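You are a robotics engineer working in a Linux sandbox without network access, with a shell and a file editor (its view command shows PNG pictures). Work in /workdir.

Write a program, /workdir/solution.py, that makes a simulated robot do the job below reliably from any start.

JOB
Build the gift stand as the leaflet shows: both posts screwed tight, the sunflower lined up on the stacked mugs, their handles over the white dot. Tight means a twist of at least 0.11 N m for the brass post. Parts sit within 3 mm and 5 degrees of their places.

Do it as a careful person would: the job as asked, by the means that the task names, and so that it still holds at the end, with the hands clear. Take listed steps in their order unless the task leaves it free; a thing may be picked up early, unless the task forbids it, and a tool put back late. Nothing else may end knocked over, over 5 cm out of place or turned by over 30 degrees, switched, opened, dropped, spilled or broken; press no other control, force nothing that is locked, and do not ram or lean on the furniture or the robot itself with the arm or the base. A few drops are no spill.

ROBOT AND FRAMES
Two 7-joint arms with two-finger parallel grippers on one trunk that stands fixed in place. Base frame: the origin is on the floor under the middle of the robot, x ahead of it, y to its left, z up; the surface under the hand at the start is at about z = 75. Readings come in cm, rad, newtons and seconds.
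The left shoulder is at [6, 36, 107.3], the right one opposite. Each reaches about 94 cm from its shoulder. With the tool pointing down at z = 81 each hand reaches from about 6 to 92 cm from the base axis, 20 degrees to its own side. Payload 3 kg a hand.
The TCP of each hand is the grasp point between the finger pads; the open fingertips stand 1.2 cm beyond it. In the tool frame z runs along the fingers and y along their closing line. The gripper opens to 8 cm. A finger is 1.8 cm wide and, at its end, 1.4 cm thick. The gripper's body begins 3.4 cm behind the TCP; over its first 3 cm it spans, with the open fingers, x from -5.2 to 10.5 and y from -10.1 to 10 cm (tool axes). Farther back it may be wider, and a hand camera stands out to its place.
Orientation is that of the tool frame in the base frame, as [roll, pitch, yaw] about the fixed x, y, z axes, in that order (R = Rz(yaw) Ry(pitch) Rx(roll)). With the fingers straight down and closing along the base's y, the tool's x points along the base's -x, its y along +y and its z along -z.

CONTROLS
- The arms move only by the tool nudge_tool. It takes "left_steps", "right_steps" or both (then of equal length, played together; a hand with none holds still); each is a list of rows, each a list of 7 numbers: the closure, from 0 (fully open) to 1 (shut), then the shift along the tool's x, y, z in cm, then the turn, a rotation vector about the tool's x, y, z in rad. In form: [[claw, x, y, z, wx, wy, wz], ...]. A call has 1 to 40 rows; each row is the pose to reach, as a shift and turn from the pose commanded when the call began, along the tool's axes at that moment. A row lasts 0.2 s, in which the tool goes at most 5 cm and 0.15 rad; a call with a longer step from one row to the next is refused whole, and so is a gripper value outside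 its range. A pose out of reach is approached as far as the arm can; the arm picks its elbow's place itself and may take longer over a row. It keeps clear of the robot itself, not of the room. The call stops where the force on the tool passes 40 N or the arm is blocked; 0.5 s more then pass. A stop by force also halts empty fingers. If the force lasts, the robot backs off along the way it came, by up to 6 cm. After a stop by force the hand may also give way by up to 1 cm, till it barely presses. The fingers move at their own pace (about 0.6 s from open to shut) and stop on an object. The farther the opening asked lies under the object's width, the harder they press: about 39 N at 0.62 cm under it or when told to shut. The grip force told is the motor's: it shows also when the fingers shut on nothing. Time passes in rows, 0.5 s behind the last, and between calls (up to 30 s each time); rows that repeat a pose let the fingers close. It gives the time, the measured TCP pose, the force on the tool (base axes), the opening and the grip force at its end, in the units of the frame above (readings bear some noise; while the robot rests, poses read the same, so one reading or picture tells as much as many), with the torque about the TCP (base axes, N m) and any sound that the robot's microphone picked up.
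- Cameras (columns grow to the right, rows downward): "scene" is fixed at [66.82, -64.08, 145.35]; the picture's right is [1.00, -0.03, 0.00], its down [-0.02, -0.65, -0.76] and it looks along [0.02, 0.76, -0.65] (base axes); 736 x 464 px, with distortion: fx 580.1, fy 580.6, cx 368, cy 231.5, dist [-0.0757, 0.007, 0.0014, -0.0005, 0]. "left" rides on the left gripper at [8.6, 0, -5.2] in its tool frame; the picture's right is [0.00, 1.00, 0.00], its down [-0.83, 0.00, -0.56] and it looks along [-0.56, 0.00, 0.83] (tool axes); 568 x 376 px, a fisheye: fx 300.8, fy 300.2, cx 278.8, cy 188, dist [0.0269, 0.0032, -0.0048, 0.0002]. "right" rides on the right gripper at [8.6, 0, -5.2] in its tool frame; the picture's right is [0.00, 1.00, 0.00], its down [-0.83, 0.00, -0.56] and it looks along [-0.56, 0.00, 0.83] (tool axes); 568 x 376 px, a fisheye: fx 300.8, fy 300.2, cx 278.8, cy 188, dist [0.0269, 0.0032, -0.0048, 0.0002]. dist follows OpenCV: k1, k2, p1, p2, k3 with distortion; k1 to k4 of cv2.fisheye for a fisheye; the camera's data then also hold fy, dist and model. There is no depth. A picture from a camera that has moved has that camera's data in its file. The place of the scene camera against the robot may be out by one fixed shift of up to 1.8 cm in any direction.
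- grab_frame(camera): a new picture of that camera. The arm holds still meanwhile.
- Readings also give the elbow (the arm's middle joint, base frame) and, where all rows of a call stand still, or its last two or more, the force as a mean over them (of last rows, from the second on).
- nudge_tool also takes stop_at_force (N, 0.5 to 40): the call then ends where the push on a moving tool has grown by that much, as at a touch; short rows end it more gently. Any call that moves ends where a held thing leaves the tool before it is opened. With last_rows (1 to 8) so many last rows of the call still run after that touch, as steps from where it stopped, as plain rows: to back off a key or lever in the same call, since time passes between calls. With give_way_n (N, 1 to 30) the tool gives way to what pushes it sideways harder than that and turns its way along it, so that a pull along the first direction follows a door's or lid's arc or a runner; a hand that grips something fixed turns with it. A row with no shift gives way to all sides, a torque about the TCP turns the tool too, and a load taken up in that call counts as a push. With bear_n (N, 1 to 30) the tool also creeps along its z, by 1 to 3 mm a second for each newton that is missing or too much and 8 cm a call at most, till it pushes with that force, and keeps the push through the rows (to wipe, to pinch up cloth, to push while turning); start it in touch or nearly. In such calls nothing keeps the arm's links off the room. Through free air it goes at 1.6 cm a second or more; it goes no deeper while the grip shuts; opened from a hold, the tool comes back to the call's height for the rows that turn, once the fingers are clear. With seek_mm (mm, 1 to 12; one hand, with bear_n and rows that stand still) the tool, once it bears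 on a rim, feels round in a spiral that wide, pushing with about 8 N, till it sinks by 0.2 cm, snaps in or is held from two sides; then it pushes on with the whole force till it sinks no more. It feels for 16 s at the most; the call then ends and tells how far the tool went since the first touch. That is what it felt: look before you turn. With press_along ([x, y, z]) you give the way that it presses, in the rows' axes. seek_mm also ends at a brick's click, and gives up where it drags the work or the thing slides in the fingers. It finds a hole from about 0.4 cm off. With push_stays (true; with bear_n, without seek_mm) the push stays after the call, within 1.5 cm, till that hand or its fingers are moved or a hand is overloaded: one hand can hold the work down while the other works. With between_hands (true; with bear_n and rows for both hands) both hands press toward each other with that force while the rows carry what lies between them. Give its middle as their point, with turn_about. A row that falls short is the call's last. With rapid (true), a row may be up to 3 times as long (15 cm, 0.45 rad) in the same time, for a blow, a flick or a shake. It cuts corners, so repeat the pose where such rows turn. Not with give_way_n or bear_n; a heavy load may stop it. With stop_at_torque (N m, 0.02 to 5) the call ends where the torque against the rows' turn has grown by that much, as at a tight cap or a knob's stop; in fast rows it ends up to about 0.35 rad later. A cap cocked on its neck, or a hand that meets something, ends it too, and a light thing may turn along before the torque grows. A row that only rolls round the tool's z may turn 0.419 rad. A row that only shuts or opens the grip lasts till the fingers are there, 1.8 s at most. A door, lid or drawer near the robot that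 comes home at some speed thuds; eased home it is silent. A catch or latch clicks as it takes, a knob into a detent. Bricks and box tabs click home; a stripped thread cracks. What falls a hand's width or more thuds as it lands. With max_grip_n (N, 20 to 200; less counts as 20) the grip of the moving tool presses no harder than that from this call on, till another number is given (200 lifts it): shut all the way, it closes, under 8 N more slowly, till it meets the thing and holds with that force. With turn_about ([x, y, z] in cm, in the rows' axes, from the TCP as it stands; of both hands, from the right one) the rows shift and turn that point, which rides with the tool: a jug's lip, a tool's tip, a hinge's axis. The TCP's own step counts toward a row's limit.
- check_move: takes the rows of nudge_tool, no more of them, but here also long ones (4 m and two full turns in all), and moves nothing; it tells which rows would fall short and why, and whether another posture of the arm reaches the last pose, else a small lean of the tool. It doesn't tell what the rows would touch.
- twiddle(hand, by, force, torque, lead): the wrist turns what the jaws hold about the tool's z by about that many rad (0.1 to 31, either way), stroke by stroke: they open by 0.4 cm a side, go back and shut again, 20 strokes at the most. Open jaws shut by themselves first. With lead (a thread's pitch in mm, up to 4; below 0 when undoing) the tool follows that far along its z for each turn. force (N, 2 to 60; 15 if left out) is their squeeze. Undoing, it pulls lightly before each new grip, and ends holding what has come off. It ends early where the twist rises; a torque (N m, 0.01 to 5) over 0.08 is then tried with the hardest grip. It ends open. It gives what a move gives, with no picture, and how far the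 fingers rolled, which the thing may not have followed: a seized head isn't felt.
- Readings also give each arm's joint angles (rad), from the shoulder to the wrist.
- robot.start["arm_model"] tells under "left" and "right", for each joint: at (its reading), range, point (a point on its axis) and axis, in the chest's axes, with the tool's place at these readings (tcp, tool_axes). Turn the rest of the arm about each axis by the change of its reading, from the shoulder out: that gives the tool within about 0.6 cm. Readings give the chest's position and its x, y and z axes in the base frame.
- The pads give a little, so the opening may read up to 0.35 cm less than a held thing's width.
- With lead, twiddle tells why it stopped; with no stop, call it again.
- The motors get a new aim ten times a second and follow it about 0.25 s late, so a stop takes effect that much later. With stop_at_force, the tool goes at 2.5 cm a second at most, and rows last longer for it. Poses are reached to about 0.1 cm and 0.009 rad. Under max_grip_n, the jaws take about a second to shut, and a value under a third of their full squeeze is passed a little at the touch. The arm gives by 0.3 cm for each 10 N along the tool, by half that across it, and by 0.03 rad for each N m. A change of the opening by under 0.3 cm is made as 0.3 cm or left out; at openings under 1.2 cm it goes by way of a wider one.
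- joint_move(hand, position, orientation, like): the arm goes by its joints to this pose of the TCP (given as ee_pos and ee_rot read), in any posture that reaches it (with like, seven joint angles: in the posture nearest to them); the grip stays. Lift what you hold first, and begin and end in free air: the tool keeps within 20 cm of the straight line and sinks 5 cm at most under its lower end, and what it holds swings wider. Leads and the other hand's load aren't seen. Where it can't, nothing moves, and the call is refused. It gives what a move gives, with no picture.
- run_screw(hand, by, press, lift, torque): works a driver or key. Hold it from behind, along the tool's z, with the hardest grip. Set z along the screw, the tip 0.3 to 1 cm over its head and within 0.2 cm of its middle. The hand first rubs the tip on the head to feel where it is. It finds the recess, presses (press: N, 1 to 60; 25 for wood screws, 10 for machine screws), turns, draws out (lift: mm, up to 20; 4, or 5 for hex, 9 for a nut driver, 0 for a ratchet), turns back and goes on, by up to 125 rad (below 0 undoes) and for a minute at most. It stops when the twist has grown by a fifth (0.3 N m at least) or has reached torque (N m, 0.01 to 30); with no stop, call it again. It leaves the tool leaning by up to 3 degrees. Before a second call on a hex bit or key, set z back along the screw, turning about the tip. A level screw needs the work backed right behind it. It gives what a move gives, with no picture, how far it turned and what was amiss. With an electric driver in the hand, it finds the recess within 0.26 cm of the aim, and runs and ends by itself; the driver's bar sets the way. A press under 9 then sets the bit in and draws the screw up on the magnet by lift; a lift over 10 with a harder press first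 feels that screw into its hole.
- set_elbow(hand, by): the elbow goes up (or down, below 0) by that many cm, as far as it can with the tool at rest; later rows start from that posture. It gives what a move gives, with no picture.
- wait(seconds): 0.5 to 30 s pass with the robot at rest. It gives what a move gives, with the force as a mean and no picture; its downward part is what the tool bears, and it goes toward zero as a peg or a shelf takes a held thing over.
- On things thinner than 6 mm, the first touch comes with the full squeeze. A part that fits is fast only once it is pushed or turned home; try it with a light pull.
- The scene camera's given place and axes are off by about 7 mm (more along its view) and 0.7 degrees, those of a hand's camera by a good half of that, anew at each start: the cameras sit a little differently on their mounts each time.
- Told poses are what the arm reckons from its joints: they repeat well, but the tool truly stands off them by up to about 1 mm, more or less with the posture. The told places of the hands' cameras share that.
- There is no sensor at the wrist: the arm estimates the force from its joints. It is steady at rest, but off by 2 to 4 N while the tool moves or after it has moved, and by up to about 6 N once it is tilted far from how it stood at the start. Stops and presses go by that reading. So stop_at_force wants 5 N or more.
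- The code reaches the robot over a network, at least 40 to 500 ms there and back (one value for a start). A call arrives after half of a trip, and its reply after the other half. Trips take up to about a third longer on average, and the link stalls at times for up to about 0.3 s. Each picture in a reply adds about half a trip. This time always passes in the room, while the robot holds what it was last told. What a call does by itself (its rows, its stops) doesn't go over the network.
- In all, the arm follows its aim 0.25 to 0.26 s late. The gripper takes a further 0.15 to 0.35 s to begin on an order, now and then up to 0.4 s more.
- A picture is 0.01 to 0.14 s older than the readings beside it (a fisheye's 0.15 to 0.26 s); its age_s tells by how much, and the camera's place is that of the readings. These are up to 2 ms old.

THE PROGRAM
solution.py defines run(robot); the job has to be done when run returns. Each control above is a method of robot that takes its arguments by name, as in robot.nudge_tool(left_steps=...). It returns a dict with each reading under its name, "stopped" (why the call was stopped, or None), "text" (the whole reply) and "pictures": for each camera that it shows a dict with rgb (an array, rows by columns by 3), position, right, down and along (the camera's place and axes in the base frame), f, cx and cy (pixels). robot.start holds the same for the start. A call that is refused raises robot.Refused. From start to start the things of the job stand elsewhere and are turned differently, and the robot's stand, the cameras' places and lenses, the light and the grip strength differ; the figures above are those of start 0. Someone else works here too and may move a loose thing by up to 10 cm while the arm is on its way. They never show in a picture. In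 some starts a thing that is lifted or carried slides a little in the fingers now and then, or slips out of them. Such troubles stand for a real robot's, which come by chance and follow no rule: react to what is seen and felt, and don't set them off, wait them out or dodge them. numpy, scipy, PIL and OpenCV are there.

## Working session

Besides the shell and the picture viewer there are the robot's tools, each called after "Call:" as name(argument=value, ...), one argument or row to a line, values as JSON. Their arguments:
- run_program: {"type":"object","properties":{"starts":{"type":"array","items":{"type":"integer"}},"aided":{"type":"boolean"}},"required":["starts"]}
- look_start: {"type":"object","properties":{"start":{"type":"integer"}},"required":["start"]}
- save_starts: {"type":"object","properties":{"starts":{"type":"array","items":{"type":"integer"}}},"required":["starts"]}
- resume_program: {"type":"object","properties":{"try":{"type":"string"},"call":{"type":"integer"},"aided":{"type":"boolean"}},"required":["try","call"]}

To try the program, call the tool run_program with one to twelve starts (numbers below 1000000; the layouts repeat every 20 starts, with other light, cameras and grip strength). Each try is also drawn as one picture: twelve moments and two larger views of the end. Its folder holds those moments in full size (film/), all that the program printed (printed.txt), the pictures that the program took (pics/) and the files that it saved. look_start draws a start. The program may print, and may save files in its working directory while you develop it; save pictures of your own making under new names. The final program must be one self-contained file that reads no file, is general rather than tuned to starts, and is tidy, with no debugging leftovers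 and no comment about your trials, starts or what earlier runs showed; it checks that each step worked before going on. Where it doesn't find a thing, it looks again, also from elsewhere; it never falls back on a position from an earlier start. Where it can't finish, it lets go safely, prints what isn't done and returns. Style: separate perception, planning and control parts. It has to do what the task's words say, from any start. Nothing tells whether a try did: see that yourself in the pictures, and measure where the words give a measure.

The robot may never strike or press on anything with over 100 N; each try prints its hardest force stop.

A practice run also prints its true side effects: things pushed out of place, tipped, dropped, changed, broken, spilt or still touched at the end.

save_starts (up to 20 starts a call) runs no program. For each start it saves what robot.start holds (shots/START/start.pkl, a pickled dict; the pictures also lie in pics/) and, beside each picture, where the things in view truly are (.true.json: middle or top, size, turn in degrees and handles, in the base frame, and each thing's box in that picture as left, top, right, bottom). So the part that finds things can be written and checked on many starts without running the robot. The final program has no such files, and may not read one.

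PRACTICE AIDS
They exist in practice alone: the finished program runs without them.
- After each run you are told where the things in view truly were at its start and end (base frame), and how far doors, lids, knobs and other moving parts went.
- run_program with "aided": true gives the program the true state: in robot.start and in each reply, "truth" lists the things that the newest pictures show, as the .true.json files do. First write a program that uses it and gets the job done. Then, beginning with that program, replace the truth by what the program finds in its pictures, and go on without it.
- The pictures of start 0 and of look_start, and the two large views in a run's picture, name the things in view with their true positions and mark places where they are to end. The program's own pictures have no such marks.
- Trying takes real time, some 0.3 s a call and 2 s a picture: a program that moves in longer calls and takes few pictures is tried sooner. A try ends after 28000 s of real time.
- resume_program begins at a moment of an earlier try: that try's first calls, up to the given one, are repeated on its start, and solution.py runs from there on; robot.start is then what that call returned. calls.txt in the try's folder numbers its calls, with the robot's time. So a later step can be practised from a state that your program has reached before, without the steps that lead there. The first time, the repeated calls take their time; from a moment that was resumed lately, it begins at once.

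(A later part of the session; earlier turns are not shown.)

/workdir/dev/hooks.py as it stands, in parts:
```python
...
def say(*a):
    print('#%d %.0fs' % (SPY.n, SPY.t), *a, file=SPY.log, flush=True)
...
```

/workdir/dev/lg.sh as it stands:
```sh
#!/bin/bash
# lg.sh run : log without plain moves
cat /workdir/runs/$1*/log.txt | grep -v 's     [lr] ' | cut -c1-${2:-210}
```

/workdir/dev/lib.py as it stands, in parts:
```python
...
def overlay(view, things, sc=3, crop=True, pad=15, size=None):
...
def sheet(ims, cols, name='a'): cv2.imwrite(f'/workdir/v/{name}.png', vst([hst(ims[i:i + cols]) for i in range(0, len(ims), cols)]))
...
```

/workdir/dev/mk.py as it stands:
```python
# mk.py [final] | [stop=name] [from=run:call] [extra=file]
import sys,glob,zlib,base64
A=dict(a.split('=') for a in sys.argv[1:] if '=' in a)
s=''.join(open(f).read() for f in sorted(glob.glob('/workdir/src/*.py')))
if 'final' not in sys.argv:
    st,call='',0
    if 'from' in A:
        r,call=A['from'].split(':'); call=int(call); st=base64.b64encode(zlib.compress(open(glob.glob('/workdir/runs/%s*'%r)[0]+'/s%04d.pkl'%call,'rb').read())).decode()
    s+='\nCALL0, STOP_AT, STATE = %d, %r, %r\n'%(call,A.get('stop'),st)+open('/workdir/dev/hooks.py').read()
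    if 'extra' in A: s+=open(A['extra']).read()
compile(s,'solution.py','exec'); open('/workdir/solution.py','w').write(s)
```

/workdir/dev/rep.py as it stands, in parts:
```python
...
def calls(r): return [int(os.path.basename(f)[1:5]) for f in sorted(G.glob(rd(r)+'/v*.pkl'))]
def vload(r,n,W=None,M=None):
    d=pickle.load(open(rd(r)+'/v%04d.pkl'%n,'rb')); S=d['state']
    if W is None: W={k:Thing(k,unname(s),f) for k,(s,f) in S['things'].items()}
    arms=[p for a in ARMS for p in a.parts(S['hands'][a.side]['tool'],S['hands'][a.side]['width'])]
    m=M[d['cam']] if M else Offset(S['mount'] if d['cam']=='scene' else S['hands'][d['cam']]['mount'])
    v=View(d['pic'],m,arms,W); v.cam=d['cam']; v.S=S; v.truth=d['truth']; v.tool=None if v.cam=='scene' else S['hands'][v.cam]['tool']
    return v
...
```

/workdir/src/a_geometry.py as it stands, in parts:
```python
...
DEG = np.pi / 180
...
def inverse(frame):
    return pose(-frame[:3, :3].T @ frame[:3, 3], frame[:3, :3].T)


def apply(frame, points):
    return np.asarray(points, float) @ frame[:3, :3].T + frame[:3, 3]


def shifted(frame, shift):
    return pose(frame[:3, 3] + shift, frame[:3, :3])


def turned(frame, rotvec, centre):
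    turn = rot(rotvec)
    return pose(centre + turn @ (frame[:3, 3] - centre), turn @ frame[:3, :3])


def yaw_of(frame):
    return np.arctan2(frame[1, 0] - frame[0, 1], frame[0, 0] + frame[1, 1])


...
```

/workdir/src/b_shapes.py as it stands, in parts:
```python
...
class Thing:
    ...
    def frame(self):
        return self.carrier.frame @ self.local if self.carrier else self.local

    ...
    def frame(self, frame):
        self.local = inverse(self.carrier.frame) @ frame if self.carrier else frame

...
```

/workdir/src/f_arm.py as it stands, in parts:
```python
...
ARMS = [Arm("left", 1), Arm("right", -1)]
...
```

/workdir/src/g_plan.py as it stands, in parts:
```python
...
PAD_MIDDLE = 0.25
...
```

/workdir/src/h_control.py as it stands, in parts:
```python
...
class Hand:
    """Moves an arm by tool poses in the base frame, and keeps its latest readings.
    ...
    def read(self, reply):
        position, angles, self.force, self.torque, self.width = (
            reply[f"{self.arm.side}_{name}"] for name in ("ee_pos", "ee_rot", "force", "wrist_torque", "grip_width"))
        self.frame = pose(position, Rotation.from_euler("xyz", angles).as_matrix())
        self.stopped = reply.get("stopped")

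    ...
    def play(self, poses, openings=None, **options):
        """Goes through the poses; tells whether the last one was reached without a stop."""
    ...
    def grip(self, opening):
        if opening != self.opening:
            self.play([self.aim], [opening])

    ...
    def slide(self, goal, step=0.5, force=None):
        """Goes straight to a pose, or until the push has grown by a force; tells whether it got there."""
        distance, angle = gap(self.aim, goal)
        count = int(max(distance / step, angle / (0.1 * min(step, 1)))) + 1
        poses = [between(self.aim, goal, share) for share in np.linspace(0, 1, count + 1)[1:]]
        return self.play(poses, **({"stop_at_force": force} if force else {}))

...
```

Call:
run_program(
  starts=[0,2],
  aided=true,
)

```text
start 0: the program ran to its end; ended at 532 s after 282 calls; force stops 0; side effects: stand coaster0 is still touched; picture: runs/022_start0/film.png
truly, at the start (base frame, cm): green stacking mug middle [78.1, 27.3, 77.5], turned 169.0 degrees; teal stacking mug middle [65.2, 9.7, 77.5], turned -80.0 degrees; blue stacking mug middle [89.7, 26.5, 77.5], turned 25.0 degrees; orange stacking mug middle [67.3, 23.1, 77.5], turned -113.0 degrees; bamboo bar middle [71.5, 3.5, 76.8], turned -90.0 degrees; sunflower coaster middle [63.2, 0.9, 78.9], turned 90.0 degrees; mocha spoon middle [64.9, -17.0, 80.6], turned -90.0 degrees; sunflower coaster middle [63.2, -2.4, 78.9], turned 90.0 degrees; mocha spoon middle [68.2, -17.0, 80.6], turned -90.0 degrees; sunflower coaster middle [63.2, -5.7, 78.9], turned 90.0 degrees; mocha spoon middle [71.5, -17.0, 80.6], turned -90.0 degrees; sunflower coaster middle [63.2, -8.9, 78.9], turned -90.0 degrees; mocha spoon middle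 [74.8, -17.0, 80.6], turned -90.0 degrees; brass post middle [81.8, -17.0, 85.7], turned -90.0 degrees; brass post middle [88.6, -17.0, 85.7], turned -90.0 degrees; cream tape roll middle [64.2, -30.7, 75.9], turned -90.0 degrees
truly, at the end (base frame, cm): green stacking mug middle [80.6, 2.5, 79.0], turned -90.0 degrees; teal stacking mug middle [80.7, 2.6, 83.5], turned -89.0 degrees; blue stacking mug middle [80.6, 2.6, 88.0], turned -90.0 degrees; orange stacking mug middle [80.6, 2.7, 92.5], turned -89.0 degrees; bamboo bar middle [71.5, 3.5, 76.8], turned -90.0 degrees; sunflower coaster middle [80.6, -7.4, 80.5], turned 115.0 degrees; mocha spoon middle [64.9, -17.0, 80.6], turned -90.0 degrees; sunflower coaster middle [63.2, -2.4, 78.9], turned 90.0 degrees; mocha spoon middle [68.2, -17.0, 80.6], turned -90.0 degrees; sunflower coaster middle [63.2, -5.7, 78.9], turned 90.0 degrees; mocha spoon middle [71.5, -17.0, 80.6], turned -90.0 degrees; sunflower coaster middle [80.5, -4.1, 79.3], turned 150.0 degrees; mocha spoon middle [74.8, -17.0, 80.6], turned -90.0 degrees; brass post middle [85.6, 8.5, 87.7], turned -151.0 degrees; brass post middle [85.7, -1.5, 87.7], turned -60.0 degrees; slate stand base middle [82.0, 3.5, 76.6], turned -89.0 degrees
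#154 MISHAP the blue mug lies otherwise than planned
#282 MISHAP the coaster 4 does not go into its seat
Mishap('the coaster 4 does not go into its seat')
calls 282 time 532.0 cpu 249

start 2: the program ran to its end; ended at 743 s after 293 calls; force stops 0; side effects: stand spoon0 is still touched; picture: runs/022_start2/film.png
truly, at the start (base frame, cm): green stacking mug middle [75.4, 25.5, 77.5], turned -100.0 degrees; teal stacking mug middle [65.2, 9.0, 77.5], turned -95.0 degrees; blue stacking mug middle [90.5, 22.8, 77.5], turned 82.0 degrees; orange stacking mug middle [62.8, 21.1, 77.5], turned -32.0 degrees; bamboo bar middle [71.5, 3.5, 76.8], turned -90.0 degrees; sunflower coaster middle [63.2, 0.9, 78.9], turned 90.0 degrees; mocha spoon middle [64.9, -17.0, 80.6], turned -90.0 degrees; sunflower coaster middle [63.2, -2.4, 78.9], turned 90.0 degrees; mocha spoon middle [68.2, -17.0, 80.6], turned -90.0 degrees; sunflower coaster middle [63.2, -5.7, 78.9], turned 90.0 degrees; mocha spoon middle [71.5, -17.0, 80.6], turned -90.0 degrees; sunflower coaster middle [63.2, -8.9, 78.9], turned -90.0 degrees; mocha spoon middle [74.8, -17.0, 80.6], turned -90.0 degrees; brass post middle [81.8, -17.0, 85.7], turned -90.0 degrees; brass post middle [88.6, -17.0, 85.7], turned -90.0 degrees; tape spool middle [61.7, -55.0, 77.1], turned -90.0 degrees
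truly, at the end (base frame, cm): green stacking mug middle [75.4, 25.5, 77.5], turned -100.0 degrees; teal stacking mug middle [65.2, 9.0, 77.5], turned -95.0 degrees; blue stacking mug middle [90.5, 22.8, 77.5], turned 82.0 degrees; orange stacking mug middle [62.8, 21.1, 77.5], turned -32.0 degrees; bamboo bar middle [86.4, 3.2, 96.6], turned -93.0 degrees; sunflower coaster middle [63.2, 0.9, 78.9], turned 90.0 degrees; mocha spoon middle [86.0, -7.4, 103.5], turned -92.0 degrees; sunflower coaster middle [63.2, -2.4, 78.9], turned 90.0 degrees; mocha spoon middle [68.2, -17.0, 80.6], turned -90.0 degrees; sunflower coaster middle [63.2, -5.7, 78.9], turned 90.0 degrees; mocha spoon middle [71.5, -17.0, 80.6], turned -90.0 degrees; sunflower coaster middle [63.2, -8.9, 78.9], turned -90.0 degrees; mocha spoon middle [74.8, -17.0, 80.6], turned -90.0 degrees; brass post middle [86.6, 8.2, 87.3], turned -148.0 degrees; brass post middle [86.2, -1.7, 87.3], turned -77.0 degrees; tape spool middle [61.7, -41.0, 77.1], turned -90.0 degrees
#293 MISHAP the spoon 1 does not show in the fingers
Mishap('the spoon 1 does not show in the fingers')
calls 293 time 742.4 cpu 208
```

```bash
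cd /workdir && dev/lg.sh 022_start0 200 | grep -A40 "STEP (\['coaster 1"; sed -n '/coaster 1., .coaster 2/,$p' runs/022_start0/log.txt | grep 's     [lr] ' | cut -c1-190 | head -40
```

```text
#217 417s STEP (['coaster 1', 'coaster 2', 'coaster 3', 'coaster 4'],) cpu 237
#217 417s approach coaster 1 l az1 p46U w0.5 s2.0
#222 428s resting coaster 1 0.88 [63.27 -8.86 75.44  0.6  -0.76  0.29] moved [-0.   -0.03  0.    0.02  0.03  0.18] TRUE [63.2, -8.9, 78.9] yaw -90.0 tilt 90 z [75.4, 82.4]
#226 436s put coaster 1 l az1 p45U w0.5 s2.2 [80.42 -4.12 75.84  0.    0.    0.67]
#231 441s stand 0.84 [81.96  3.48 76.95  0.    0.    0.74] TRUE [82.0, 3.5, 76.6] yaw -89.0 tilt 0 z [75.0, 78.2]
#231 441s held coaster 1 0.75 [80.38 -4.06 78.06  0.14  0.22  0.73] moved [-0.07  0.02 -0.05 -0.09  0.35 -0.01] TRUE [80.4, -4.1, 81.5] yaw 173.0 tilt 90 z [78.0, 85.1]
#240 459s stand 0.86 [81.95  3.47 76.94  0.    0.    0.7 ] TRUE [82.0, 3.5, 76.6] yaw -89.0 tilt 0 z [75.0, 78.2]
#240 459s placed coaster 1 off [-0.01  0.02 -0.05 -0.16 -0.18  0.09] TRUE [80.5, -4.1, 79.3] yaw -90.0 tilt 90 z [75.8, 82.8]
#240 459s STEP (['coaster 2', 'coaster 3', 'coaster 4'],) cpu 243
#240 459s approach coaster 4 r az90 p20D w7.0 s2.4
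#247 473s resting coaster 4 0.74 [63.23  1.24 75.44  0.26 -0.59 -1.76] moved [ 0.04  0.23 -0.    0.21 -0.66 -1.79] TRUE [63.2, 0.9, 78.9] yaw 90.0 tilt 90 z [75.4, 82.4]
#251 480s put coaster 4 r az91 p20D w7.0 s2.4 [80.48 -7.15 75.74  0.    0.    0.7 ]
#256 486s stand 0.23 [81.9   3.54 77.04  0.    0.    0.99] TRUE [82.0, 3.5, 76.6] yaw -89.0 tilt 0 z [75.0, 78.2]
#256 486s held coaster 4 0.72 [80.51 -7.41 78.01 -1.15 -0.85  0.29] moved [ 0.01 -0.15  0.08 -1.14 -0.76 -0.18] TRUE [80.5, -7.4, 81.4] yaw -34.0 tilt 90 z [77.9, 84.9]
#282 532s MISHAP the coaster 4 does not go into its seat
#218 421s     l 1 c0.82  [80.57, 5.3, 98.78] F [0.5, -1.0, 0.5] T [0.26, 0.04, 0.08] w 1.45 
#220 427s     l 22 c0.82  [56.6, -8.94, 85.47] F [-0.8, 0.6, 1.7] T [-0.06, -0.09, 0.2] w 1.45 
#223 430s     l 1 c0.82  [56.62, -9.03, 85.44] F [-1.4, -0.3, 2.0] T [-0.01, -0.12, 0.21] w 1.45 
#224 432s     l 10 c0.82 {'stop_at_force': 8.0} [60.2, -9.0, 81.98] F [-1.1, -0.2, 1.6] T [-0.16, -0.11, 0.24] w 1.45 
#225 434s     l 1 c1.00  [60.2, -8.98, 81.96] F [-0.9, -1.2, 1.3] T [-0.1, -0.17, 0.32] w 0.41 
#226 436s     l 6 c1.00 {'stop_at_force': 15.0} [60.2, -8.93, 84.41] F [0.2, -0.9, 0.3] T [0.0, -0.09, 0.27] w 0.41 
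#228 440s     l 15 c1.00  [77.45, -4.16, 84.66] F [0.2, -0.7, -0.4] T [0.01, -0.02, 0.32] w 0.41 
#232 445s     l 3 c1.00  [77.44, -4.23, 83.97] F [0.1, -0.1, 2.2] T [-0.16, 0.15, 0.12] w 0.41 
#233 448s     l 19 c1.00 {'stop_at_force': 6.0} [77.43, -4.24, 83.6] F [-0.1, 0.0, 2.5] T [0.01, 0.1, 0.27] w 0.41 stopped in row 9 (left hand): force
#234 449s     l 2 c1.00  [77.54, -4.19, 83.92] F [-0.2, -1.0, 1.0] T [0.0, 0.0, 0.17] w 0.41 
#235 453s     l 19 c1.00 {'stop_at_force': 6.0} [77.47, -4.24, 82.39] F [-0.6, -1.4, 2.8] T [-0.03, -0.11, 0.31] w 0.41 stopped in row 17 (left hand): force
#236 455s     l 1 c0.88  [77.48, -4.12, 82.43] F [-0.6, -1.3, 1.7] T [-0.01, -0.04, 0.33] w 1.01 
#237 458s     l 11 c0.88 {'stop_at_force': 10.0} [74.02, -4.15, 85.92] F [-0.9, -1.3, 1.1] T [0.02, -0.17, 0.3] w 1.01 
#242 466s     l 20 c0.88  [45.9, 40.99, 105.9] F [0.1, -0.9, 1.2] T [0.12, -0.15, 0.04] w 1.01 
#243 467s     r 1 c0.00  [46.07, -41.04, 105.96] F [-1.8, 0.4, 0.2] T [-0.04, -0.15, -0.05] w 7.98 
#245 472s     r 17 c0.00  [63.24, -0.83, 86.16] F [-0.3, -0.3, 1.1] T [0.02, 0.03, 0.06] w 7.98 
#248 474s     r 1 c0.00  [63.24, -0.67, 86.3] F [-1.7, 1.2, -0.4] T [0.02, -0.09, -0.07] w 7.98 
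#249 477s     r 11 c0.00 {'stop_at_force': 8.0} [63.28, 1.05, 81.54] F [-2.3, 0.5, 0.4] T [0.09, -0.18, 0.13] w 7.98 
#250 478s     r 1 c1.00  [63.28, 1.11, 81.53] F [-0.9, 0.9, 0.0] T [0.01, -0.05, 0.17] w 6.95 
#251 480s     r 6 c1.00 {'stop_at_force': 15.0} [63.28, 1.07, 84.05] F [-1.5, 0.4, 0.3] T [-0.01, 0.01, -0.02] w 6.95 
#253 485s     r 16 c1.00  [80.5, -7.33, 84.02] F [-0.7, 1.0, -1.6] T [-0.06, -0.11, 0.13] w 6.95 
#257 491s     r 2 c1.00  [80.66, -7.16, 83.43] F [-0.9, 0.7, 0.0] T [-0.05, -0.09, 0.07] w 6.95 
#258 493s     r 19 c1.00 {'stop_at_force': 6.0} [80.69, -7.18, 83.02] F [-1.7, 1.3, 1.3] T [-0.07, -0.1, 0.01] w 6.95 stopped in row 9 (right hand): force
#259 494s     r 2 c1.00  [80.67, -7.06, 83.51] F [-1.2, 0.8, -0.1] T [0.03, -0.02, 0.05] w 6.95 
#260 497s     r 19 c1.00 {'stop_at_force': 6.0} [80.69, -7.05, 83.14] F [-1.8, 1.6, 0.2] T [-0.05, -0.08, 0.03] w 6.95 stopped in row 8 (right hand): force
#261 498s     r 2 c1.00  [80.67, -7.3, 83.44] F [-0.7, 1.2, -1.1] T [0.0, 0.1, -0.07] w 6.95 
#262 500s     r 19 c1.00 {'stop_at_force': 6.0} [80.68, -7.28, 83.09] F [-0.6, 1.1, 1.0] T [-0.05, 0.03, 0.03] w 6.95 stopped in row 8 (right hand): force
#263 501s     r 2 c1.00  [80.75, -7.19, 83.39] F [-0.3, 2.1, -0.2] T [-0.12, 0.07, 0.07] w 6.95 
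#264 503s     r 19 c1.00 {'stop_at_force': 6.0} [80.8, -7.18, 83.15] F [-1.4, 0.1, 0.9] T [0.0, -0.04, 0.08] w 6.95 stopped in row 8 (right hand): force
#265 504s     r 2 c1.00  [80.6, -7.21, 83.39] F [-2.6, 1.8, -0.8] T [-0.09, -0.18, -0.05] w 6.95 
#266 507s     r 19 c1.00 {'stop_at_force': 6.0} [80.63, -7.23, 83.11] F [0.2, 1.8, 2.1] T [-0.16, 0.09, 0.02] w 6.95 stopped in row 8 (right hand): force
#267 508s     r 2 c1.00  [80.7, -7.23, 83.41] F [-1.4, 2.0, -0.9] T [-0.09, -0.16, 0.01] w 6.95 
#268 510s     r 19 c1.00 {'stop_at_force': 6.0} [80.74, -7.2, 83.16] F [-1.1, 1.2, 1.1] T [-0.08, -0.17, 0.04] w 6.95 stopped in row 6 (right hand): force
#269 511s     r 2 c1.00  [80.66, -7.36, 83.48] F [-0.3, 2.0, 0.3] T [-0.15, -0.03, 0.11] w 6.95 
#270 513s     r 19 c1.00 {'stop_at_force': 6.0} [80.62, -7.34, 83.12] F [-1.2, 2.0, 1.3] T [-0.17, -0.07, 0.1] w 6.95 stopped in row 8 (right hand): force
#271 514s     r 2 c1.00  [80.71, -7.36, 83.41] F [-2.0, 0.7, -0.2] T [-0.02, -0.15, 0.04] w 6.95 
#272 516s     r 19 c1.00 {'stop_at_force': 6.0} [80.76, -7.36, 83.16] F [-1.4, 1.8, 2.5] T [-0.22, -0.09, 0.08] w 6.95 stopped in row 6 (right hand): force
#273 517s     r 2 c1.00  [80.63, -7.24, 83.51] F [-0.8, 1.7, -0.3] T [-0.11, -0.02, 0.08] w 6.95 
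#274 520s     r 19 c1.00 {'stop_at_force': 6.0} [80.68, -7.26, 83.1] F [0.1, 1.3, 0.9] T [-0.07, 0.0, 0.14] w 6.95 stopped in row 8 (right hand): force
#275 521s     r 2 c1.00  [80.65, -7.26, 83.44] F [0.3, 2.1, -0.6] T [-0.17, -0.05, 0.04] w 6.95 
```

```bash
cd /workdir && dev/lg.sh 022_start2 200 | sed -n '/STEP/,$p' | grep -v ' tw '; grep ' tw ' runs/022_start2/log.txt | awk '{printf "%s/%s ", $5,$7}'
```

```text
#41 67s STEP (['post 1', 'post 2'],) cpu 184
#41 67s approach post 1 r az75 p45U w2.1 s2.1
#47 110s resting post 1 0.57 [ 81.82 -17.08  75.31  -0.19  -0.39  70.47] moved [-0.03  0.02  0.   -0.11 -0.1  -4.95] TRUE [81.8, -17.0, 85.7] yaw -90.0 tilt 0 z [75.4, 96.0]
#51 118s put post 1 r az15 p45U w2.1 s1.8 [85.51  8.44 76.91 -0.07  0.02 15.05]
#57 138s stand 0.96 [81.89  3.38 76.92  0.    0.   -0.02] TRUE [81.9, 3.5, 76.6] yaw -90.0 tilt 0 z [75.0, 78.2]
#57 138s held post 1 0.76 [85.47  8.51 79.12  0.01  0.29 14.95] moved [ 0.02 -0.07  0.01 -0.18  0.19 -0.  ] TRUE [85.5, 8.6, 89.5] yaw -146.0 tilt 0 z [79.2, 99.8]
#64 150s stand 0.99 [81.93  3.41 76.95  0.    0.   -0.05] TRUE [81.9, 3.5, 76.6] yaw -90.0 tilt 0 z [75.0, 78.2]
#64 150s placed post 1 off [ 0.03 -0.03  0.45 -0.14 -0.3   1.28] TRUE [85.5, 8.5, 87.7] yaw -146.0 tilt 0 z [77.4, 98.0]
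#64 150s approach post 1 l az31 p25D w2.1 s2.3
#71 168s resting post 1 0.88 [85.62  8.49 77.36  0.01 -0.55 30.74] moved [ 0.1   0.03  0.    0.13 -0.31 -0.6 ] TRUE [85.5, 8.5, 87.7] yaw -146.0 tilt 0 z [77.4, 98.0]
#155 418s stand 0.98 [82.5   3.26 76.95  0.    0.   -0.95] TRUE [82.5, 3.4, 76.6] yaw -91.0 tilt 0 z [75.0, 78.2]
#155 418s STEP (['post 2'],) cpu 194
#155 418s approach post 2 r az-16 p35U w2.1 s2.2
#162 430s resting post 2 0.73 [ 88.67 -17.05  75.31  -0.03  -0.32 -15.59] moved [ 0.02  0.02 -0.   -0.   -0.05 -0.  ] TRUE [88.6, -17.0, 85.7] yaw -90.0 tilt 0 z [75.4, 96.0]
#166 439s put post 2 r az-1 p35U w2.1 s2.2 [86.02 -1.8  76.95  0.    0.   -0.95]
#171 444s stand 0.98 [82.5   3.32 76.91  0.    0.   -0.95] TRUE [82.5, 3.4, 76.6] yaw -91.0 tilt 0 z [75.0, 78.2]
#171 444s held post 2 0.77 [86.   -1.84 79.18 -0.22  0.25 -0.82] moved [-0.09 -0.07  0.02 -0.19  0.34 -0.  ] TRUE [86.0, -1.7, 89.6] yaw -75.0 tilt 0 z [79.2, 99.9]
#178 457s stand 0.99 [82.5   3.3  76.89  0.    0.   -1.02] TRUE [82.5, 3.4, 76.6] yaw -91.0 tilt 0 z [75.0, 78.2]
#178 457s placed post 2 off [-0.    0.04  0.42 -0.21 -0.09  0.09] TRUE [86.0, -1.6, 87.7] yaw -75.0 tilt 0 z [77.4, 98.0]
#178 457s approach post 2 r az59 p35D w2.1 s2.3
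#183 466s resting post 2 0.91 [85.97 -2.   77.37 -0.29  0.15 59.12] moved [-0.23 -0.09  0.    0.02  0.13 -0.02] TRUE [86.0, -1.6, 87.7] yaw -75.0 tilt 0 z [77.4, 98.0]
#255 671s stand 0.12 [82.83  3.43 76.88  0.    0.   -2.22] TRUE [82.8, 3.4, 76.6] yaw -92.0 tilt 0 z [75.0, 78.2]
#255 671s STEP (['bar'],) cpu 199
#255 671s approach bar l az-90 p40U w2.4 s1.7
#262 687s resting bar 1.03 [71.51  3.52 76.12  0.    0.    0.06] moved [-0.01  0.09  0.    0.    0.    0.  ] TRUE [71.5, 3.5, 76.8] yaw -90.0 tilt 0 z [76.2, 77.4]
#266 695s put bar l az-85 p40U w2.4 s1.0 [86.43  3.29 95.98 -0.12 -6.   -2.22]
#271 700s stand 1.00 [82.79  3.36 76.94  0.    0.   -2.35] TRUE [82.8, 3.4, 76.6] yaw -92.0 tilt 0 z [75.0, 78.2]
#271 700s held bar 0.66 [86.41  3.35 98.54 -0.1  -6.37 -2.4 ] moved [-0.03 -0.02  0.05  0.11 -0.15 -0.33] TRUE [86.3, 3.3, 99.2] yaw -92.0 tilt 6 z [98.4, 99.9]
#278 714s stand 1.00 [82.82  3.36 76.93  0.    0.   -2.3 ] TRUE [82.8, 3.4, 76.6] yaw -92.0 tilt 0 z [75.0, 78.2]
#278 714s placed bar off [ 0.09 -0.07  0.1  -0.15  0.19 -0.38] TRUE [86.4, 3.2, 96.6] yaw -93.0 tilt 0 z [96.0, 97.2]
#278 714s STEP (['spoon 1', 'spoon 2', 'spoon 3', 'spoon 4'],) cpu 205
#278 714s approach spoon 1 l az2 p49U w0.4 s1.8
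#284 729s resting spoon 1 0.75 [ 64.74 -16.77  75.32   1.73   1.41  -1.52] moved [-0.06  0.14 -0.01  0.2  -0.11 -2.35] TRUE [64.9, -17.0, 80.6] yaw -90.0 tilt 2 z [75.4, 85.8]
#288 737s put spoon 1 l az-2 p50U w0.4 s1.9 [85.99 -7.48 89.93  0.    0.   -2.3 ]
#293 742s stand 0.96 [82.82  3.29 76.9   0.    0.   -2.33] 
#293 742s held spoon 1 0.25 [86.02 -7.45 98.26  0.06 -0.15 -2.13] moved [ 0.   -0.02  0.02  0.04 -0.   -0.03] TRUE [86.0, -7.4, 103.5] yaw -92.0 tilt 0 z [98.3, 108.7]
#293 742s MISHAP the spoon 1 does not show in the fingers
0.03/-0.0038 0.10/0.0052 0.08/0.0002 0.08/0.0002 0.12/0.0011 0.11/0.0002 0.13/-0.0018 0.06/-0.0016 -0.10/0.0012 -0.06/0.0012 -0.03/-0.0049 -0.04/0.0041 -0.03/0.0004 -0.04/0.0004 -0.10/0.0002 -0.08/0.0002 0.02/0.0012 0.02/0.0012 -0.11/0.0012 -0.07/0.0012 -0.06/-0.0008 -0.09/-0.0018 0.02/-0.0018 -0.05/-0.0008 0.09/0.0012 0.05/0.0004 -0.08/-0.0018 -0.09/-0.0009 0.01/0.0052 0.03/0.0052 0.09/0.0061 -0.05/0.0024 0.12/0.0032 0.02/0.0032 0.03/0.0061 -0.22/0.0024 0.01/0.0021 -0.04/0.0012 -0.01/0.0044 -0.02/0.0044 -0.04/-0.0008 -0.19/-0.0008 0.06/0.0032 -0.11/0.0032 0.18/0.0051 0.06/0.0052 0.30/0.0001 0.08/0.0001 0.16/0.0021 -0.02/0.0012 0.24/0.0061 0.03/0.0022 -0.04/0.0031 -0.14/0.0016 -0.12/-0.0029 -0.11/-0.0075 0.00/-0.0045 -0.09/-0.0095 -0.06/0.0008 -0.05/-0.0032 -0.03/-0.0032 -0.08/-0.0062 0.03/-0.0031 -0.03/-0.0081 -0.12/-0.0018 -0.14/-0.0045 -0.04/-0.0012 -0.05/-0.0062 -0.23/-0.0053 -0.23/-0.0104 0.03/-0.0012 -0.05/-0.0045 -0.01/-0.0032 -0.11/-0.0068 -0.05/0.0038 -0.16/0.0058 -0.14/0.0016 -0.12/0.0009 -0.04/-0.0024 0.01/-0.0071 0.04/0.0005 0.07/-0.0019 -0.08/-0.0038 0.01/-0.0081 -0.01/-0.0001 -0.05/-0.0032 0.00/-0.0012 -0.04/-0.0005 -0.13/-0.0025 -0.08/-0.0068 -0.05/-0.0041 -0.11/-0.0101 -0.13/0.0002 -0.05/-0.0008 0.03/-0.0051 -0.02/-0.0011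 0.00/0.0005 -0.07/-0.0011 0.13/0.0039 -0.04/0.0028 0.26/0.0048 -0.06/0.0058 0.04/0.0039 -0.12/-0.0041 
```

```bash
cd /workdir && awk '/^#7[2-9] |^#[89][0-9] |^#1[0-5][0-9] |^#18[4-9] |^#19[0-9] |^#2[0-5][0-9] /' runs/022_start2/log.txt | grep -E 's     [lr] [0-9]+ c1.00' | sed -E 's/.* ([lr]) ([0-9]+) c1.00 .*(\[[^]]*\]) F (\[[^]]*\]) T (\[[^]]*\]) w ([0-9.]+).*/\1\2 \3 \4 \6/' | awk 'NR%2==0 || NR>20 && NR<28 || NR>46' | tr -d ' ,' | paste - - | head -30; cat > /tmp/a.py <<'E'
from rep import *
ims=[]
for r,ns,nm in (('022_start0',[230,231,246,255,256],'coaster'),('022_start2',[284,292,293,270],'spoon 1')):
  cs=calls(r)
  for n in ns:
    n=min(cs,key=lambda c:abs(c-n))
    v=vload(r,n); ts=[t for k,t in v.things.items() if nm in k or k in('base','bar')]
    ims.append(overlay(v,ts,crop=False,size=(568,376)))
sheet(ims,3)
E
./py /tmp/a.py
```

```text
l27[85.458.5795.78][-1.8-2.5-2.9]2.14	l27[85.448.5995.81][-2.0-4.8-1.8]2.14
l27[85.438.6295.9][-1.1-0.8-1.0]2.14	l27[85.458.6395.73][0.5-3.0-3.0]2.14
l27[85.448.6195.74][-1.3-2.0-2.0]2.14	l27[85.468.5995.75][-1.7-2.0-2.2]2.14
l27[85.458.6495.78][-0.9-2.2-1.1]2.14	l27[85.448.695.75][2.1-4.0-3.3]2.14
l27[85.468.6395.86][1.0-0.1-4.2]2.14	l27[85.478.6695.84][3.2-1.1-3.6]2.14
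l27[85.528.7395.88][2.11.8-0.4]2.14	l27[85.528.7695.89][1.12.9-1.4]2.14
l27[85.528.7895.89][1.30.7-2.5]2.12	l27[85.68.8195.87][1.22.9-3.5]2.12
l27[85.618.8595.88][2.32.4-3.5]2.12	l27[85.638.9495.9][3.43.8-2.2]2.12
r11[85.69-1.795.9][-2.75.8-0.4]2.14	r19[85.76-1.6995.88][-2.18.10.5]2.14
r19[85.76-1.795.92][-1.15.93.4]2.14	r19[85.78-1.795.88][0.16.5-1.0]2.14
r19[85.75-1.7195.98][-1.65.61.2]2.14	r19[85.78-1.7295.92][-0.55.32.0]2.14
r19[85.78-1.7295.89][-0.65.90.7]2.14	r19[85.78-1.7295.93][-0.46.41.3]2.14
r19[85.8-1.7295.87][-0.65.40.6]2.14	r19[85.78-1.7395.92][-0.35.81.0]2.12
r19[85.82-1.7595.88][1.96.60.9]2.14	r19[85.83-1.7695.9][1.27.01.0]2.14
r19[85.81-1.7495.82][-1.64.1-0.3]2.14	r19[85.78-1.7695.92][0.84.91.6]2.12
r19[85.8-1.7695.83][-1.44.30.4]2.12	r19[85.75-1.7595.89][-1.74.0-1.2]2.12
r19[85.8-1.7695.9][0.34.10.8]2.12	
```

View /workdir/v/a.png

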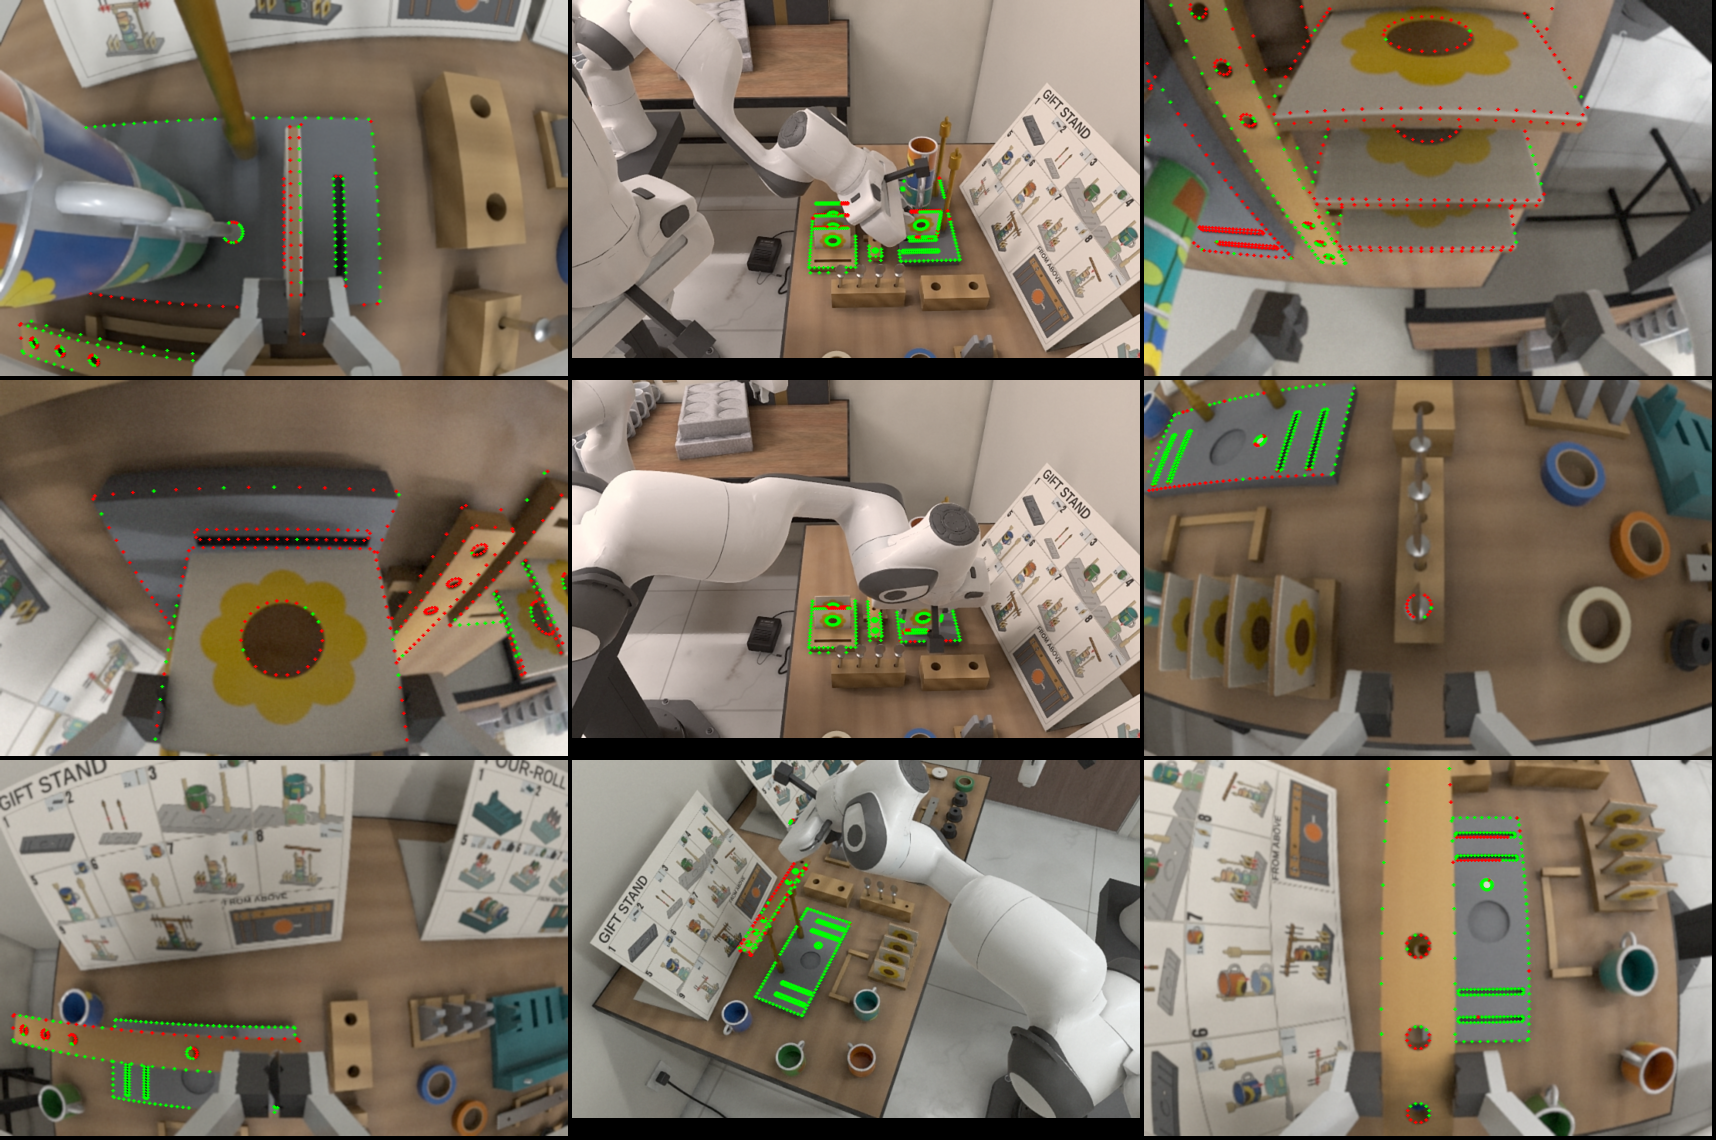

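```bash
cd /workdir && cat > /tmp/x1.py <<'E'

def _run(robot):
    hand = Hand(robot, ARMS[1]); hand.opening = 0.0
    home = hand.aim
    def truth():
        robot.grab_frame(camera='right')
        return [(t['centre'], t.get('tilt'), t['foot_top_z']) for t in SPY.truth if ('coaster' in t['name'] and t['centre'][0] > 75 and t['centre'][1] < -6) or 'base' in t['name']]
    print(truth())
    for off in ((0, 0), (0.15, 0.15), (-0.25, -0.1), (-0.1, 0.25)):
        hand.slide(shifted(home, [*off, -0.15]))
        t0 = SPY.t
        r = robot.nudge_tool(right_steps=[[1, 0, 0, 0, 0, 0, 0]] * 2, bear_n=8, seek_mm=4, press_along=list(hand.aim[:3, :3].T @ -Z))
        hand.read(r); say(r['text'])
        print(off, hand.frame[:3, 3], hand.force, round(SPY.t - t0), r['stopped'], SPY.text[-2:], truth())
        hand.aim = hand.frame
        hand.slide(shifted(hand.aim, (home[2, 3] - hand.aim[2, 3]) * Z))
E
./py dev/mk.py extra=/tmp/x1.py
```

```text
(no output)
```

Call:
resume_program(
  try="022_start0",
  call=257,
  aided=true,
)

```text
start 0: the program ran to its end; ended at 532 s after 17 calls; force stops 0; side effects: stand coaster0 is still touched; picture: runs/023_start0/film.png
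truly, at the start (base frame, cm): green stacking mug middle [78.1, 27.3, 77.5], turned 169.0 degrees; teal stacking mug middle [65.2, 9.7, 77.5], turned -80.0 degrees; blue stacking mug middle [89.7, 26.5, 77.5], turned 25.0 degrees; orange stacking mug middle [67.3, 23.1, 77.5], turned -113.0 degrees; bamboo bar middle [71.5, 3.5, 76.8], turned -90.0 degrees; sunflower coaster middle [63.2, 0.9, 78.9], turned 90.0 degrees; mocha spoon middle [64.9, -17.0, 80.6], turned -90.0 degrees; sunflower coaster middle [63.2, -2.4, 78.9], turned 90.0 degrees; mocha spoon middle [68.2, -17.0, 80.6], turned -90.0 degrees; sunflower coaster middle [63.2, -5.7, 78.9], turned 90.0 degrees; mocha spoon middle [71.5, -17.0, 80.6], turned -90.0 degrees; sunflower coaster middle [63.2, -8.9, 78.9], turned -90.0 degrees; mocha spoon middle [74.8, -17.0, 80.6], turned -90.0 degrees; brass post middle [81.8, -17.0, 85.7], turned -90.0 degrees; brass post middle [88.6, -17.0, 85.7], turned -90.0 degrees; cream tape roll middle [64.2, -30.7, 75.9], turned -90.0 degrees
truly, at the end (base frame, cm): green stacking mug middle [80.6, 2.5, 79.0], turned -90.0 degrees; teal stacking mug middle [80.7, 2.6, 83.5], turned -89.0 degrees; blue stacking mug middle [80.6, 2.6, 88.0], turned -90.0 degrees; orange stacking mug middle [80.6, 2.7, 92.5], turned -89.0 degrees; bamboo bar middle [71.5, 3.5, 76.8], turned -90.0 degrees; sunflower coaster middle [80.5, -7.3, 80.8], turned 92.0 degrees; mocha spoon middle [64.9, -17.0, 80.6], turned -90.0 degrees; sunflower coaster middle [63.2, -2.4, 78.9], turned 90.0 degrees; mocha spoon middle [68.2, -17.0, 80.6], turned -90.0 degrees; sunflower coaster middle [63.2, -5.7, 78.9], turned 90.0 degrees; mocha spoon middle [71.5, -17.0, 80.6], turned -90.0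 degrees; sunflower coaster middle [80.4, -4.1, 79.3], turned 172.0 degrees; mocha spoon middle [74.8, -17.0, 80.6], turned -90.0 degrees; brass post middle [85.6, 8.5, 87.7], turned -151.0 degrees; brass post middle [85.7, -1.5, 87.7], turned -60.0 degrees; slate stand base middle [82.0, 3.5, 76.6], turned -89.0 degrees
[([80.6, -7.2, 80.8], 91, [77.3, 84.4]), ([82.0, 3.5, 76.6], 0, [75.0, 78.2])]
(0, 0) [80.63 -7.18 81.92] [-1.4, 2.9, 2.6] 6 stopped in row 2 (right hand): it sank and bears again, or is held from two sides; the commanded pose is now the measured one ['the right tool went since the first touch: [-0.05, -0.03, -1.09]', 'stopped in row 2 (right hand): it sank and bears again, or is held from two sides; the commanded pose is now the measured one'] [([80.6, -7.2, 79.3], 91, [75.8, 82.8]), ([82.0, 3.5, 76.6], 0, [75.0, 78.2])]
(0.15, 0.15) [80.49 -7.22 81.92] [-0.4, 1.4, 0.9] 12 stopped in row 2 (right hand): it sank and bears again, or is held from two sides; the commanded pose is now the measured one ['the right tool went since the first touch: [-0.39, -0.2, -1.22]', 'stopped in row 2 (right hand): it sank and bears again, or is held from two sides; the commanded pose is now the measured one'] [([80.5, -7.2, 79.3], 92, [75.8, 82.8]), ([82.0, 3.5, 76.6], 0, [75.0, 78.2])]
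(-0.25, -0.1) [80.64 -7.21 81.9 ] [-0.4, 2.1, 1.0] 6 stopped in row 2 (right hand): it sank and bears again, or is held from two sides; the commanded pose is now the measured one ['the right tool went since the first touch: [0.15, 0.14, -1.13]', 'stopped in row 2 (right hand): it sank and bears again, or is held from two sides; the commanded pose is now the measured one'] [([80.6, -7.2, 79.3], 92, [75.8, 82.8]), ([82.0, 3.5, 76.6], 0, [75.0, 78.2])]
(-0.1, 0.25) [80.54 -7.32 81.9 ] [-0.8, 1.4, 2.4] 8 stopped in row 2 (right hand): it sank and bears again, or is held from two sides; the commanded pose is now the measured one ['the right tool went since the first touch: [-0.09, -0.35, -1.21]', 'stopped in row 2 (right hand): it sank and bears again, or is held from two sides; the commanded pose is now the measured one'] [([80.5, -7.3, 79.3], 93, [75.8, 82.8]), ([82.0, 3.5, 76.6], 0, [75.0, 78.2])]
calls 17 time 532.3 cpu 1
```

```bash
cd /workdir && grep -E 's     l ' runs/022_start2/log.txt | awk -F'#' '{print $2}' | awk '$1>=71 && $1<=156' | sed -E 's/^([0-9]+) [0-9]+s +l ([0-9]+) (c[0-9.]+) .*(\[[^]]*\]) F (\[[^]]*\]) T.*/\1 \2 \3 \4 \5/' | tr -d ',' | sed -n '1,5p;28,60p' | paste - - 
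```

```text
72 1 c0.44 [83.59 7.36 100.38] [0.1 -1.9 -3.4]	73 11 c0.44 [85.42 8.45 95.85] [0.7 -2.0 -3.4]
75 15 c1.00 [85.45 8.57 95.81] [-1.1 -2.3 -3.4]	76 1 c0.57 [85.45 8.57 95.82] [-0.4 -1.9 -3.6]
77 27 c1.00 [85.45 8.57 95.78] [-1.8 -2.5 -2.9]	100 1 c0.57 [85.44 8.61 95.86] [-1.0 -2.4 -4.1]
101 27 c1.00 [85.45 8.64 95.78] [-0.9 -2.2 -1.1]	102 1 c0.57 [85.44 8.63 95.78] [-0.7 -3.1 -1.6]
103 27 c1.00 [85.47 8.61 95.77] [1.4 -4.4 -2.6]	104 1 c0.57 [85.47 8.61 95.77] [1.5 -3.4 -2.2]
105 27 c1.00 [85.44 8.6 95.75] [2.1 -4.0 -3.3]	106 1 c0.57 [85.47 8.6 95.89] [-0.2 -3.5 -3.3]
107 27 c1.00 [85.44 8.64 95.87] [0.8 -2.9 -3.6]	108 1 c0.57 [85.44 8.64 95.87] [0.5 -3.1 -3.4]
109 27 c1.00 [85.46 8.63 95.86] [1.0 -0.1 -4.2]	110 1 c0.57 [85.36 8.59 95.86] [1.0 -2.0 -3.7]
111 27 c1.00 [85.46 8.67 95.87] [0.6 -1.2 -0.2]	115 1 c0.57 [85.42 8.65 95.8] [-1.2 -2.5 -3.5]
119 27 c1.00 [85.47 8.66 95.84] [3.2 -1.1 -3.6]	120 1 c0.57 [85.38 8.61 95.85] [-0.3 -2.6 -3.6]
121 27 c1.00 [85.52 8.73 95.88] [2.1 1.8 -0.4]	122 1 c0.57 [85.45 8.59 95.78] [2.2 -2.2 -1.0]
123 27 c1.00 [85.52 8.76 95.89] [1.1 2.9 -1.4]	124 1 c0.57 [85.52 8.76 95.89] [-0.5 -0.4 -2.4]
125 27 c1.00 [85.52 8.78 95.89] [1.3 0.7 -2.5]	129 1 c0.57 [85.52 8.77 95.9] [-1.3 -2.9 -2.4]
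133 27 c1.00 [85.6 8.81 95.87] [1.2 2.9 -3.5]	134 1 c0.57 [85.6 8.82 95.88] [-0.6 -1.7 -3.6]
135 27 c1.00 [85.61 8.85 95.88] [2.3 2.4 -3.5]	139 1 c0.57 [85.66 8.84 95.89] [-2.6 -2.6 -3.5]
143 27 c1.00 [85.63 8.94 95.9] [3.4 3.8 -2.2]	147 1 c0.57 [85.68 8.93 95.89] [-1.9 -2.6 -4.7]
151 1 c0.44 [85.68 8.95 95.87] [-2.0 -2.6 -4.6]	152 11 c0.44 [84.27 10.37 100.28] [-1.7 -0.8 -3.3]
```

```bash
cd /workdir && cat > /tmp/x1.py <<'E'

def _run(robot):
    hand = Hand(robot, ARMS[0]); hand.opening = 3.4
    end = hand.aim
    axis = apply(end, PAD_MIDDLE * Z)
    start = turned(end, Z * 90 * DEG, axis)
    turn = [turned(start, -Z * 7.5 * DEG * index, axis) for index in range(13)]
    for k in range(8):
        back = [t for t in turn[::-1] if yaw_of(t @ inverse(hand.aim)) > 0.01]
        hand.play([*back, start, start], [3.4] * (len(back) + 1) + [0.0])
        t0 = SPY.t
        hand.play(turn[1:], stop_at_torque=0.15)
        print(k, 'turned %.0f' % (yaw_of(start @ inverse(hand.frame)) / DEG), '%.1fs' % (SPY.t - t0), (hand.stopped or '')[:90], hand.frame[:3, 3], end=' ')
        a = []
        for _ in range(4): hand.read(robot.nudge_tool(left_steps=[[1, 0, 0, 0, 0, 0, 0]] * 6)); a.append(hand.torque[2])
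        hand.grip(3.4)
        for _ in range(4): hand.read(robot.wait(seconds=0.5)); a.append(hand.torque[2])
        print(a)
    robot.grab_frame(camera='scene'); print([(t['centre'], t['yaw']) for t in SPY.truth if 'base' in t['name'] or 'post' in t['name']])
E
./py dev/mk.py extra=/tmp/x1.py
```

```text
(no output)
```

Call:
resume_program(
  try="022_start2",
  call=104,
  aided=true,
)

```text
start 2: the program ran to its end; ended at 437 s after 89 calls; force stops 0; side effects: none; picture: runs/024_start2/film.png
truly, at the start (base frame, cm): green stacking mug middle [75.4, 25.5, 77.5], turned -100.0 degrees; teal stacking mug middle [65.2, 9.0, 77.5], turned -95.0 degrees; blue stacking mug middle [90.5, 22.8, 77.5], turned 82.0 degrees; orange stacking mug middle [62.8, 21.1, 77.5], turned -32.0 degrees; bamboo bar middle [71.5, 3.5, 76.8], turned -90.0 degrees; sunflower coaster middle [63.2, 0.9, 78.9], turned 90.0 degrees; mocha spoon middle [64.9, -17.0, 80.6], turned -90.0 degrees; sunflower coaster middle [63.2, -2.4, 78.9], turned 90.0 degrees; mocha spoon middle [68.2, -17.0, 80.6], turned -90.0 degrees; sunflower coaster middle [63.2, -5.7, 78.9], turned 90.0 degrees; mocha spoon middle [71.5, -17.0, 80.6], turned -90.0 degrees; sunflower coaster middle [63.2, -8.9, 78.9], turned -90.0 degrees; mocha spoon middle [74.8, -17.0, 80.6], turned -90.0 degrees; brass post middle [81.8, -17.0, 85.7], turned -90.0 degrees; brass post middle [88.6, -17.0, 85.7], turned -90.0 degrees; tape spool middle [61.7, -55.0, 77.1], turned -90.0 degrees
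truly, at the end (base frame, cm): green stacking mug middle [75.4, 25.5, 77.5], turned -100.0 degrees; teal stacking mug middle [65.2, 9.0, 77.5], turned -95.0 degrees; blue stacking mug middle [90.5, 22.8, 77.5], turned 82.0 degrees; orange stacking mug middle [62.8, 21.1, 77.5], turned -32.0 degrees; bamboo bar middle [71.5, 3.5, 76.8], turned -90.0 degrees; sunflower coaster middle [63.2, 0.9, 78.9], turned 90.0 degrees; mocha spoon middle [64.9, -17.0, 80.6], turned -90.0 degrees; sunflower coaster middle [63.2, -2.4, 78.9], turned 90.0 degrees; mocha spoon middle [68.2, -17.0, 80.6], turned -90.0 degrees; sunflower coaster middle [63.2, -5.7, 78.9], turned 90.0 degrees; mocha spoon middle [71.5, -17.0, 80.6], turned -90.0 degrees; sunflower coaster middle [63.2, -8.9, 78.9], turned -90.0 degrees; mocha spoon middle [74.8, -17.0, 80.6], turned -90.0 degrees; brass post middle [85.7, 8.7, 87.3], turned -140.0 degrees; brass post middle [88.6, -17.0, 85.7], turned -90.0 degrees; slate stand base middle [82.2, 3.6, 76.6], turned -89.0 degrees
0 turned 81 3.1s stopped in row 12 (left hand): the torque grew by the amount asked; the commanded pose is  [85.4   8.61 95.82] [-0.04, -0.05, -0.02, -0.05, 0.06, 0.07, 0.07, 0.08]
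1 turned 41 2.6s stopped in row 6 (left hand): the torque grew by the amount asked; the commanded pose is n [85.36  8.53 95.8 ] [-0.31, -0.32, -0.3, -0.3, -0.14, -0.12, -0.14, -0.11]
2 turned 10 1.2s stopped in row 3 (left hand): the torque grew by the amount asked; the commanded pose is n [85.37  8.46 95.8 ] [-0.2, -0.2, -0.2, -0.18, -0.14, -0.16, -0.13, -0.15]
3 turned 1 0.9s stopped in row 2 (left hand): the torque grew by the amount asked; the commanded pose is n [85.47  8.53 95.75] [-0.29, -0.32, -0.3, -0.3, -0.24, -0.25, -0.25, -0.23]
4 turned 7 1.1s stopped in row 3 (left hand): the torque grew by the amount asked; the commanded pose is n [85.48  8.49 95.73] [-0.34, -0.34, -0.31, -0.3, -0.17, -0.19, -0.19, -0.17]
5 turned 45 2.2s stopped in row 8 (left hand): the torque grew by the amount asked; the commanded pose is n [85.44  8.63 95.69] [-0.26, -0.28, -0.28, -0.27, -0.14, -0.15, -0.15, -0.18]
6 turned 28 1.7s stopped in row 6 (left hand): the torque grew by the amount asked; the commanded pose is n [85.39  8.61 95.73] [-0.39, -0.39, -0.37, -0.36, -0.3, -0.3, -0.29, -0.3]
7 turned 9 1.2s stopped in row 3 (left hand): the torque grew by the amount asked; the commanded pose is n [85.46  8.6  95.72] [-0.4, -0.39, -0.38, -0.4, -0.31, -0.32, -0.33, -0.34]
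[([85.7, 8.7, 87.3], -140.0), ([88.6, -17.0, 85.7], -90.0), ([82.2, 3.6, 76.6], -89.0)]
calls 89 time 436.6 cpu 2
```

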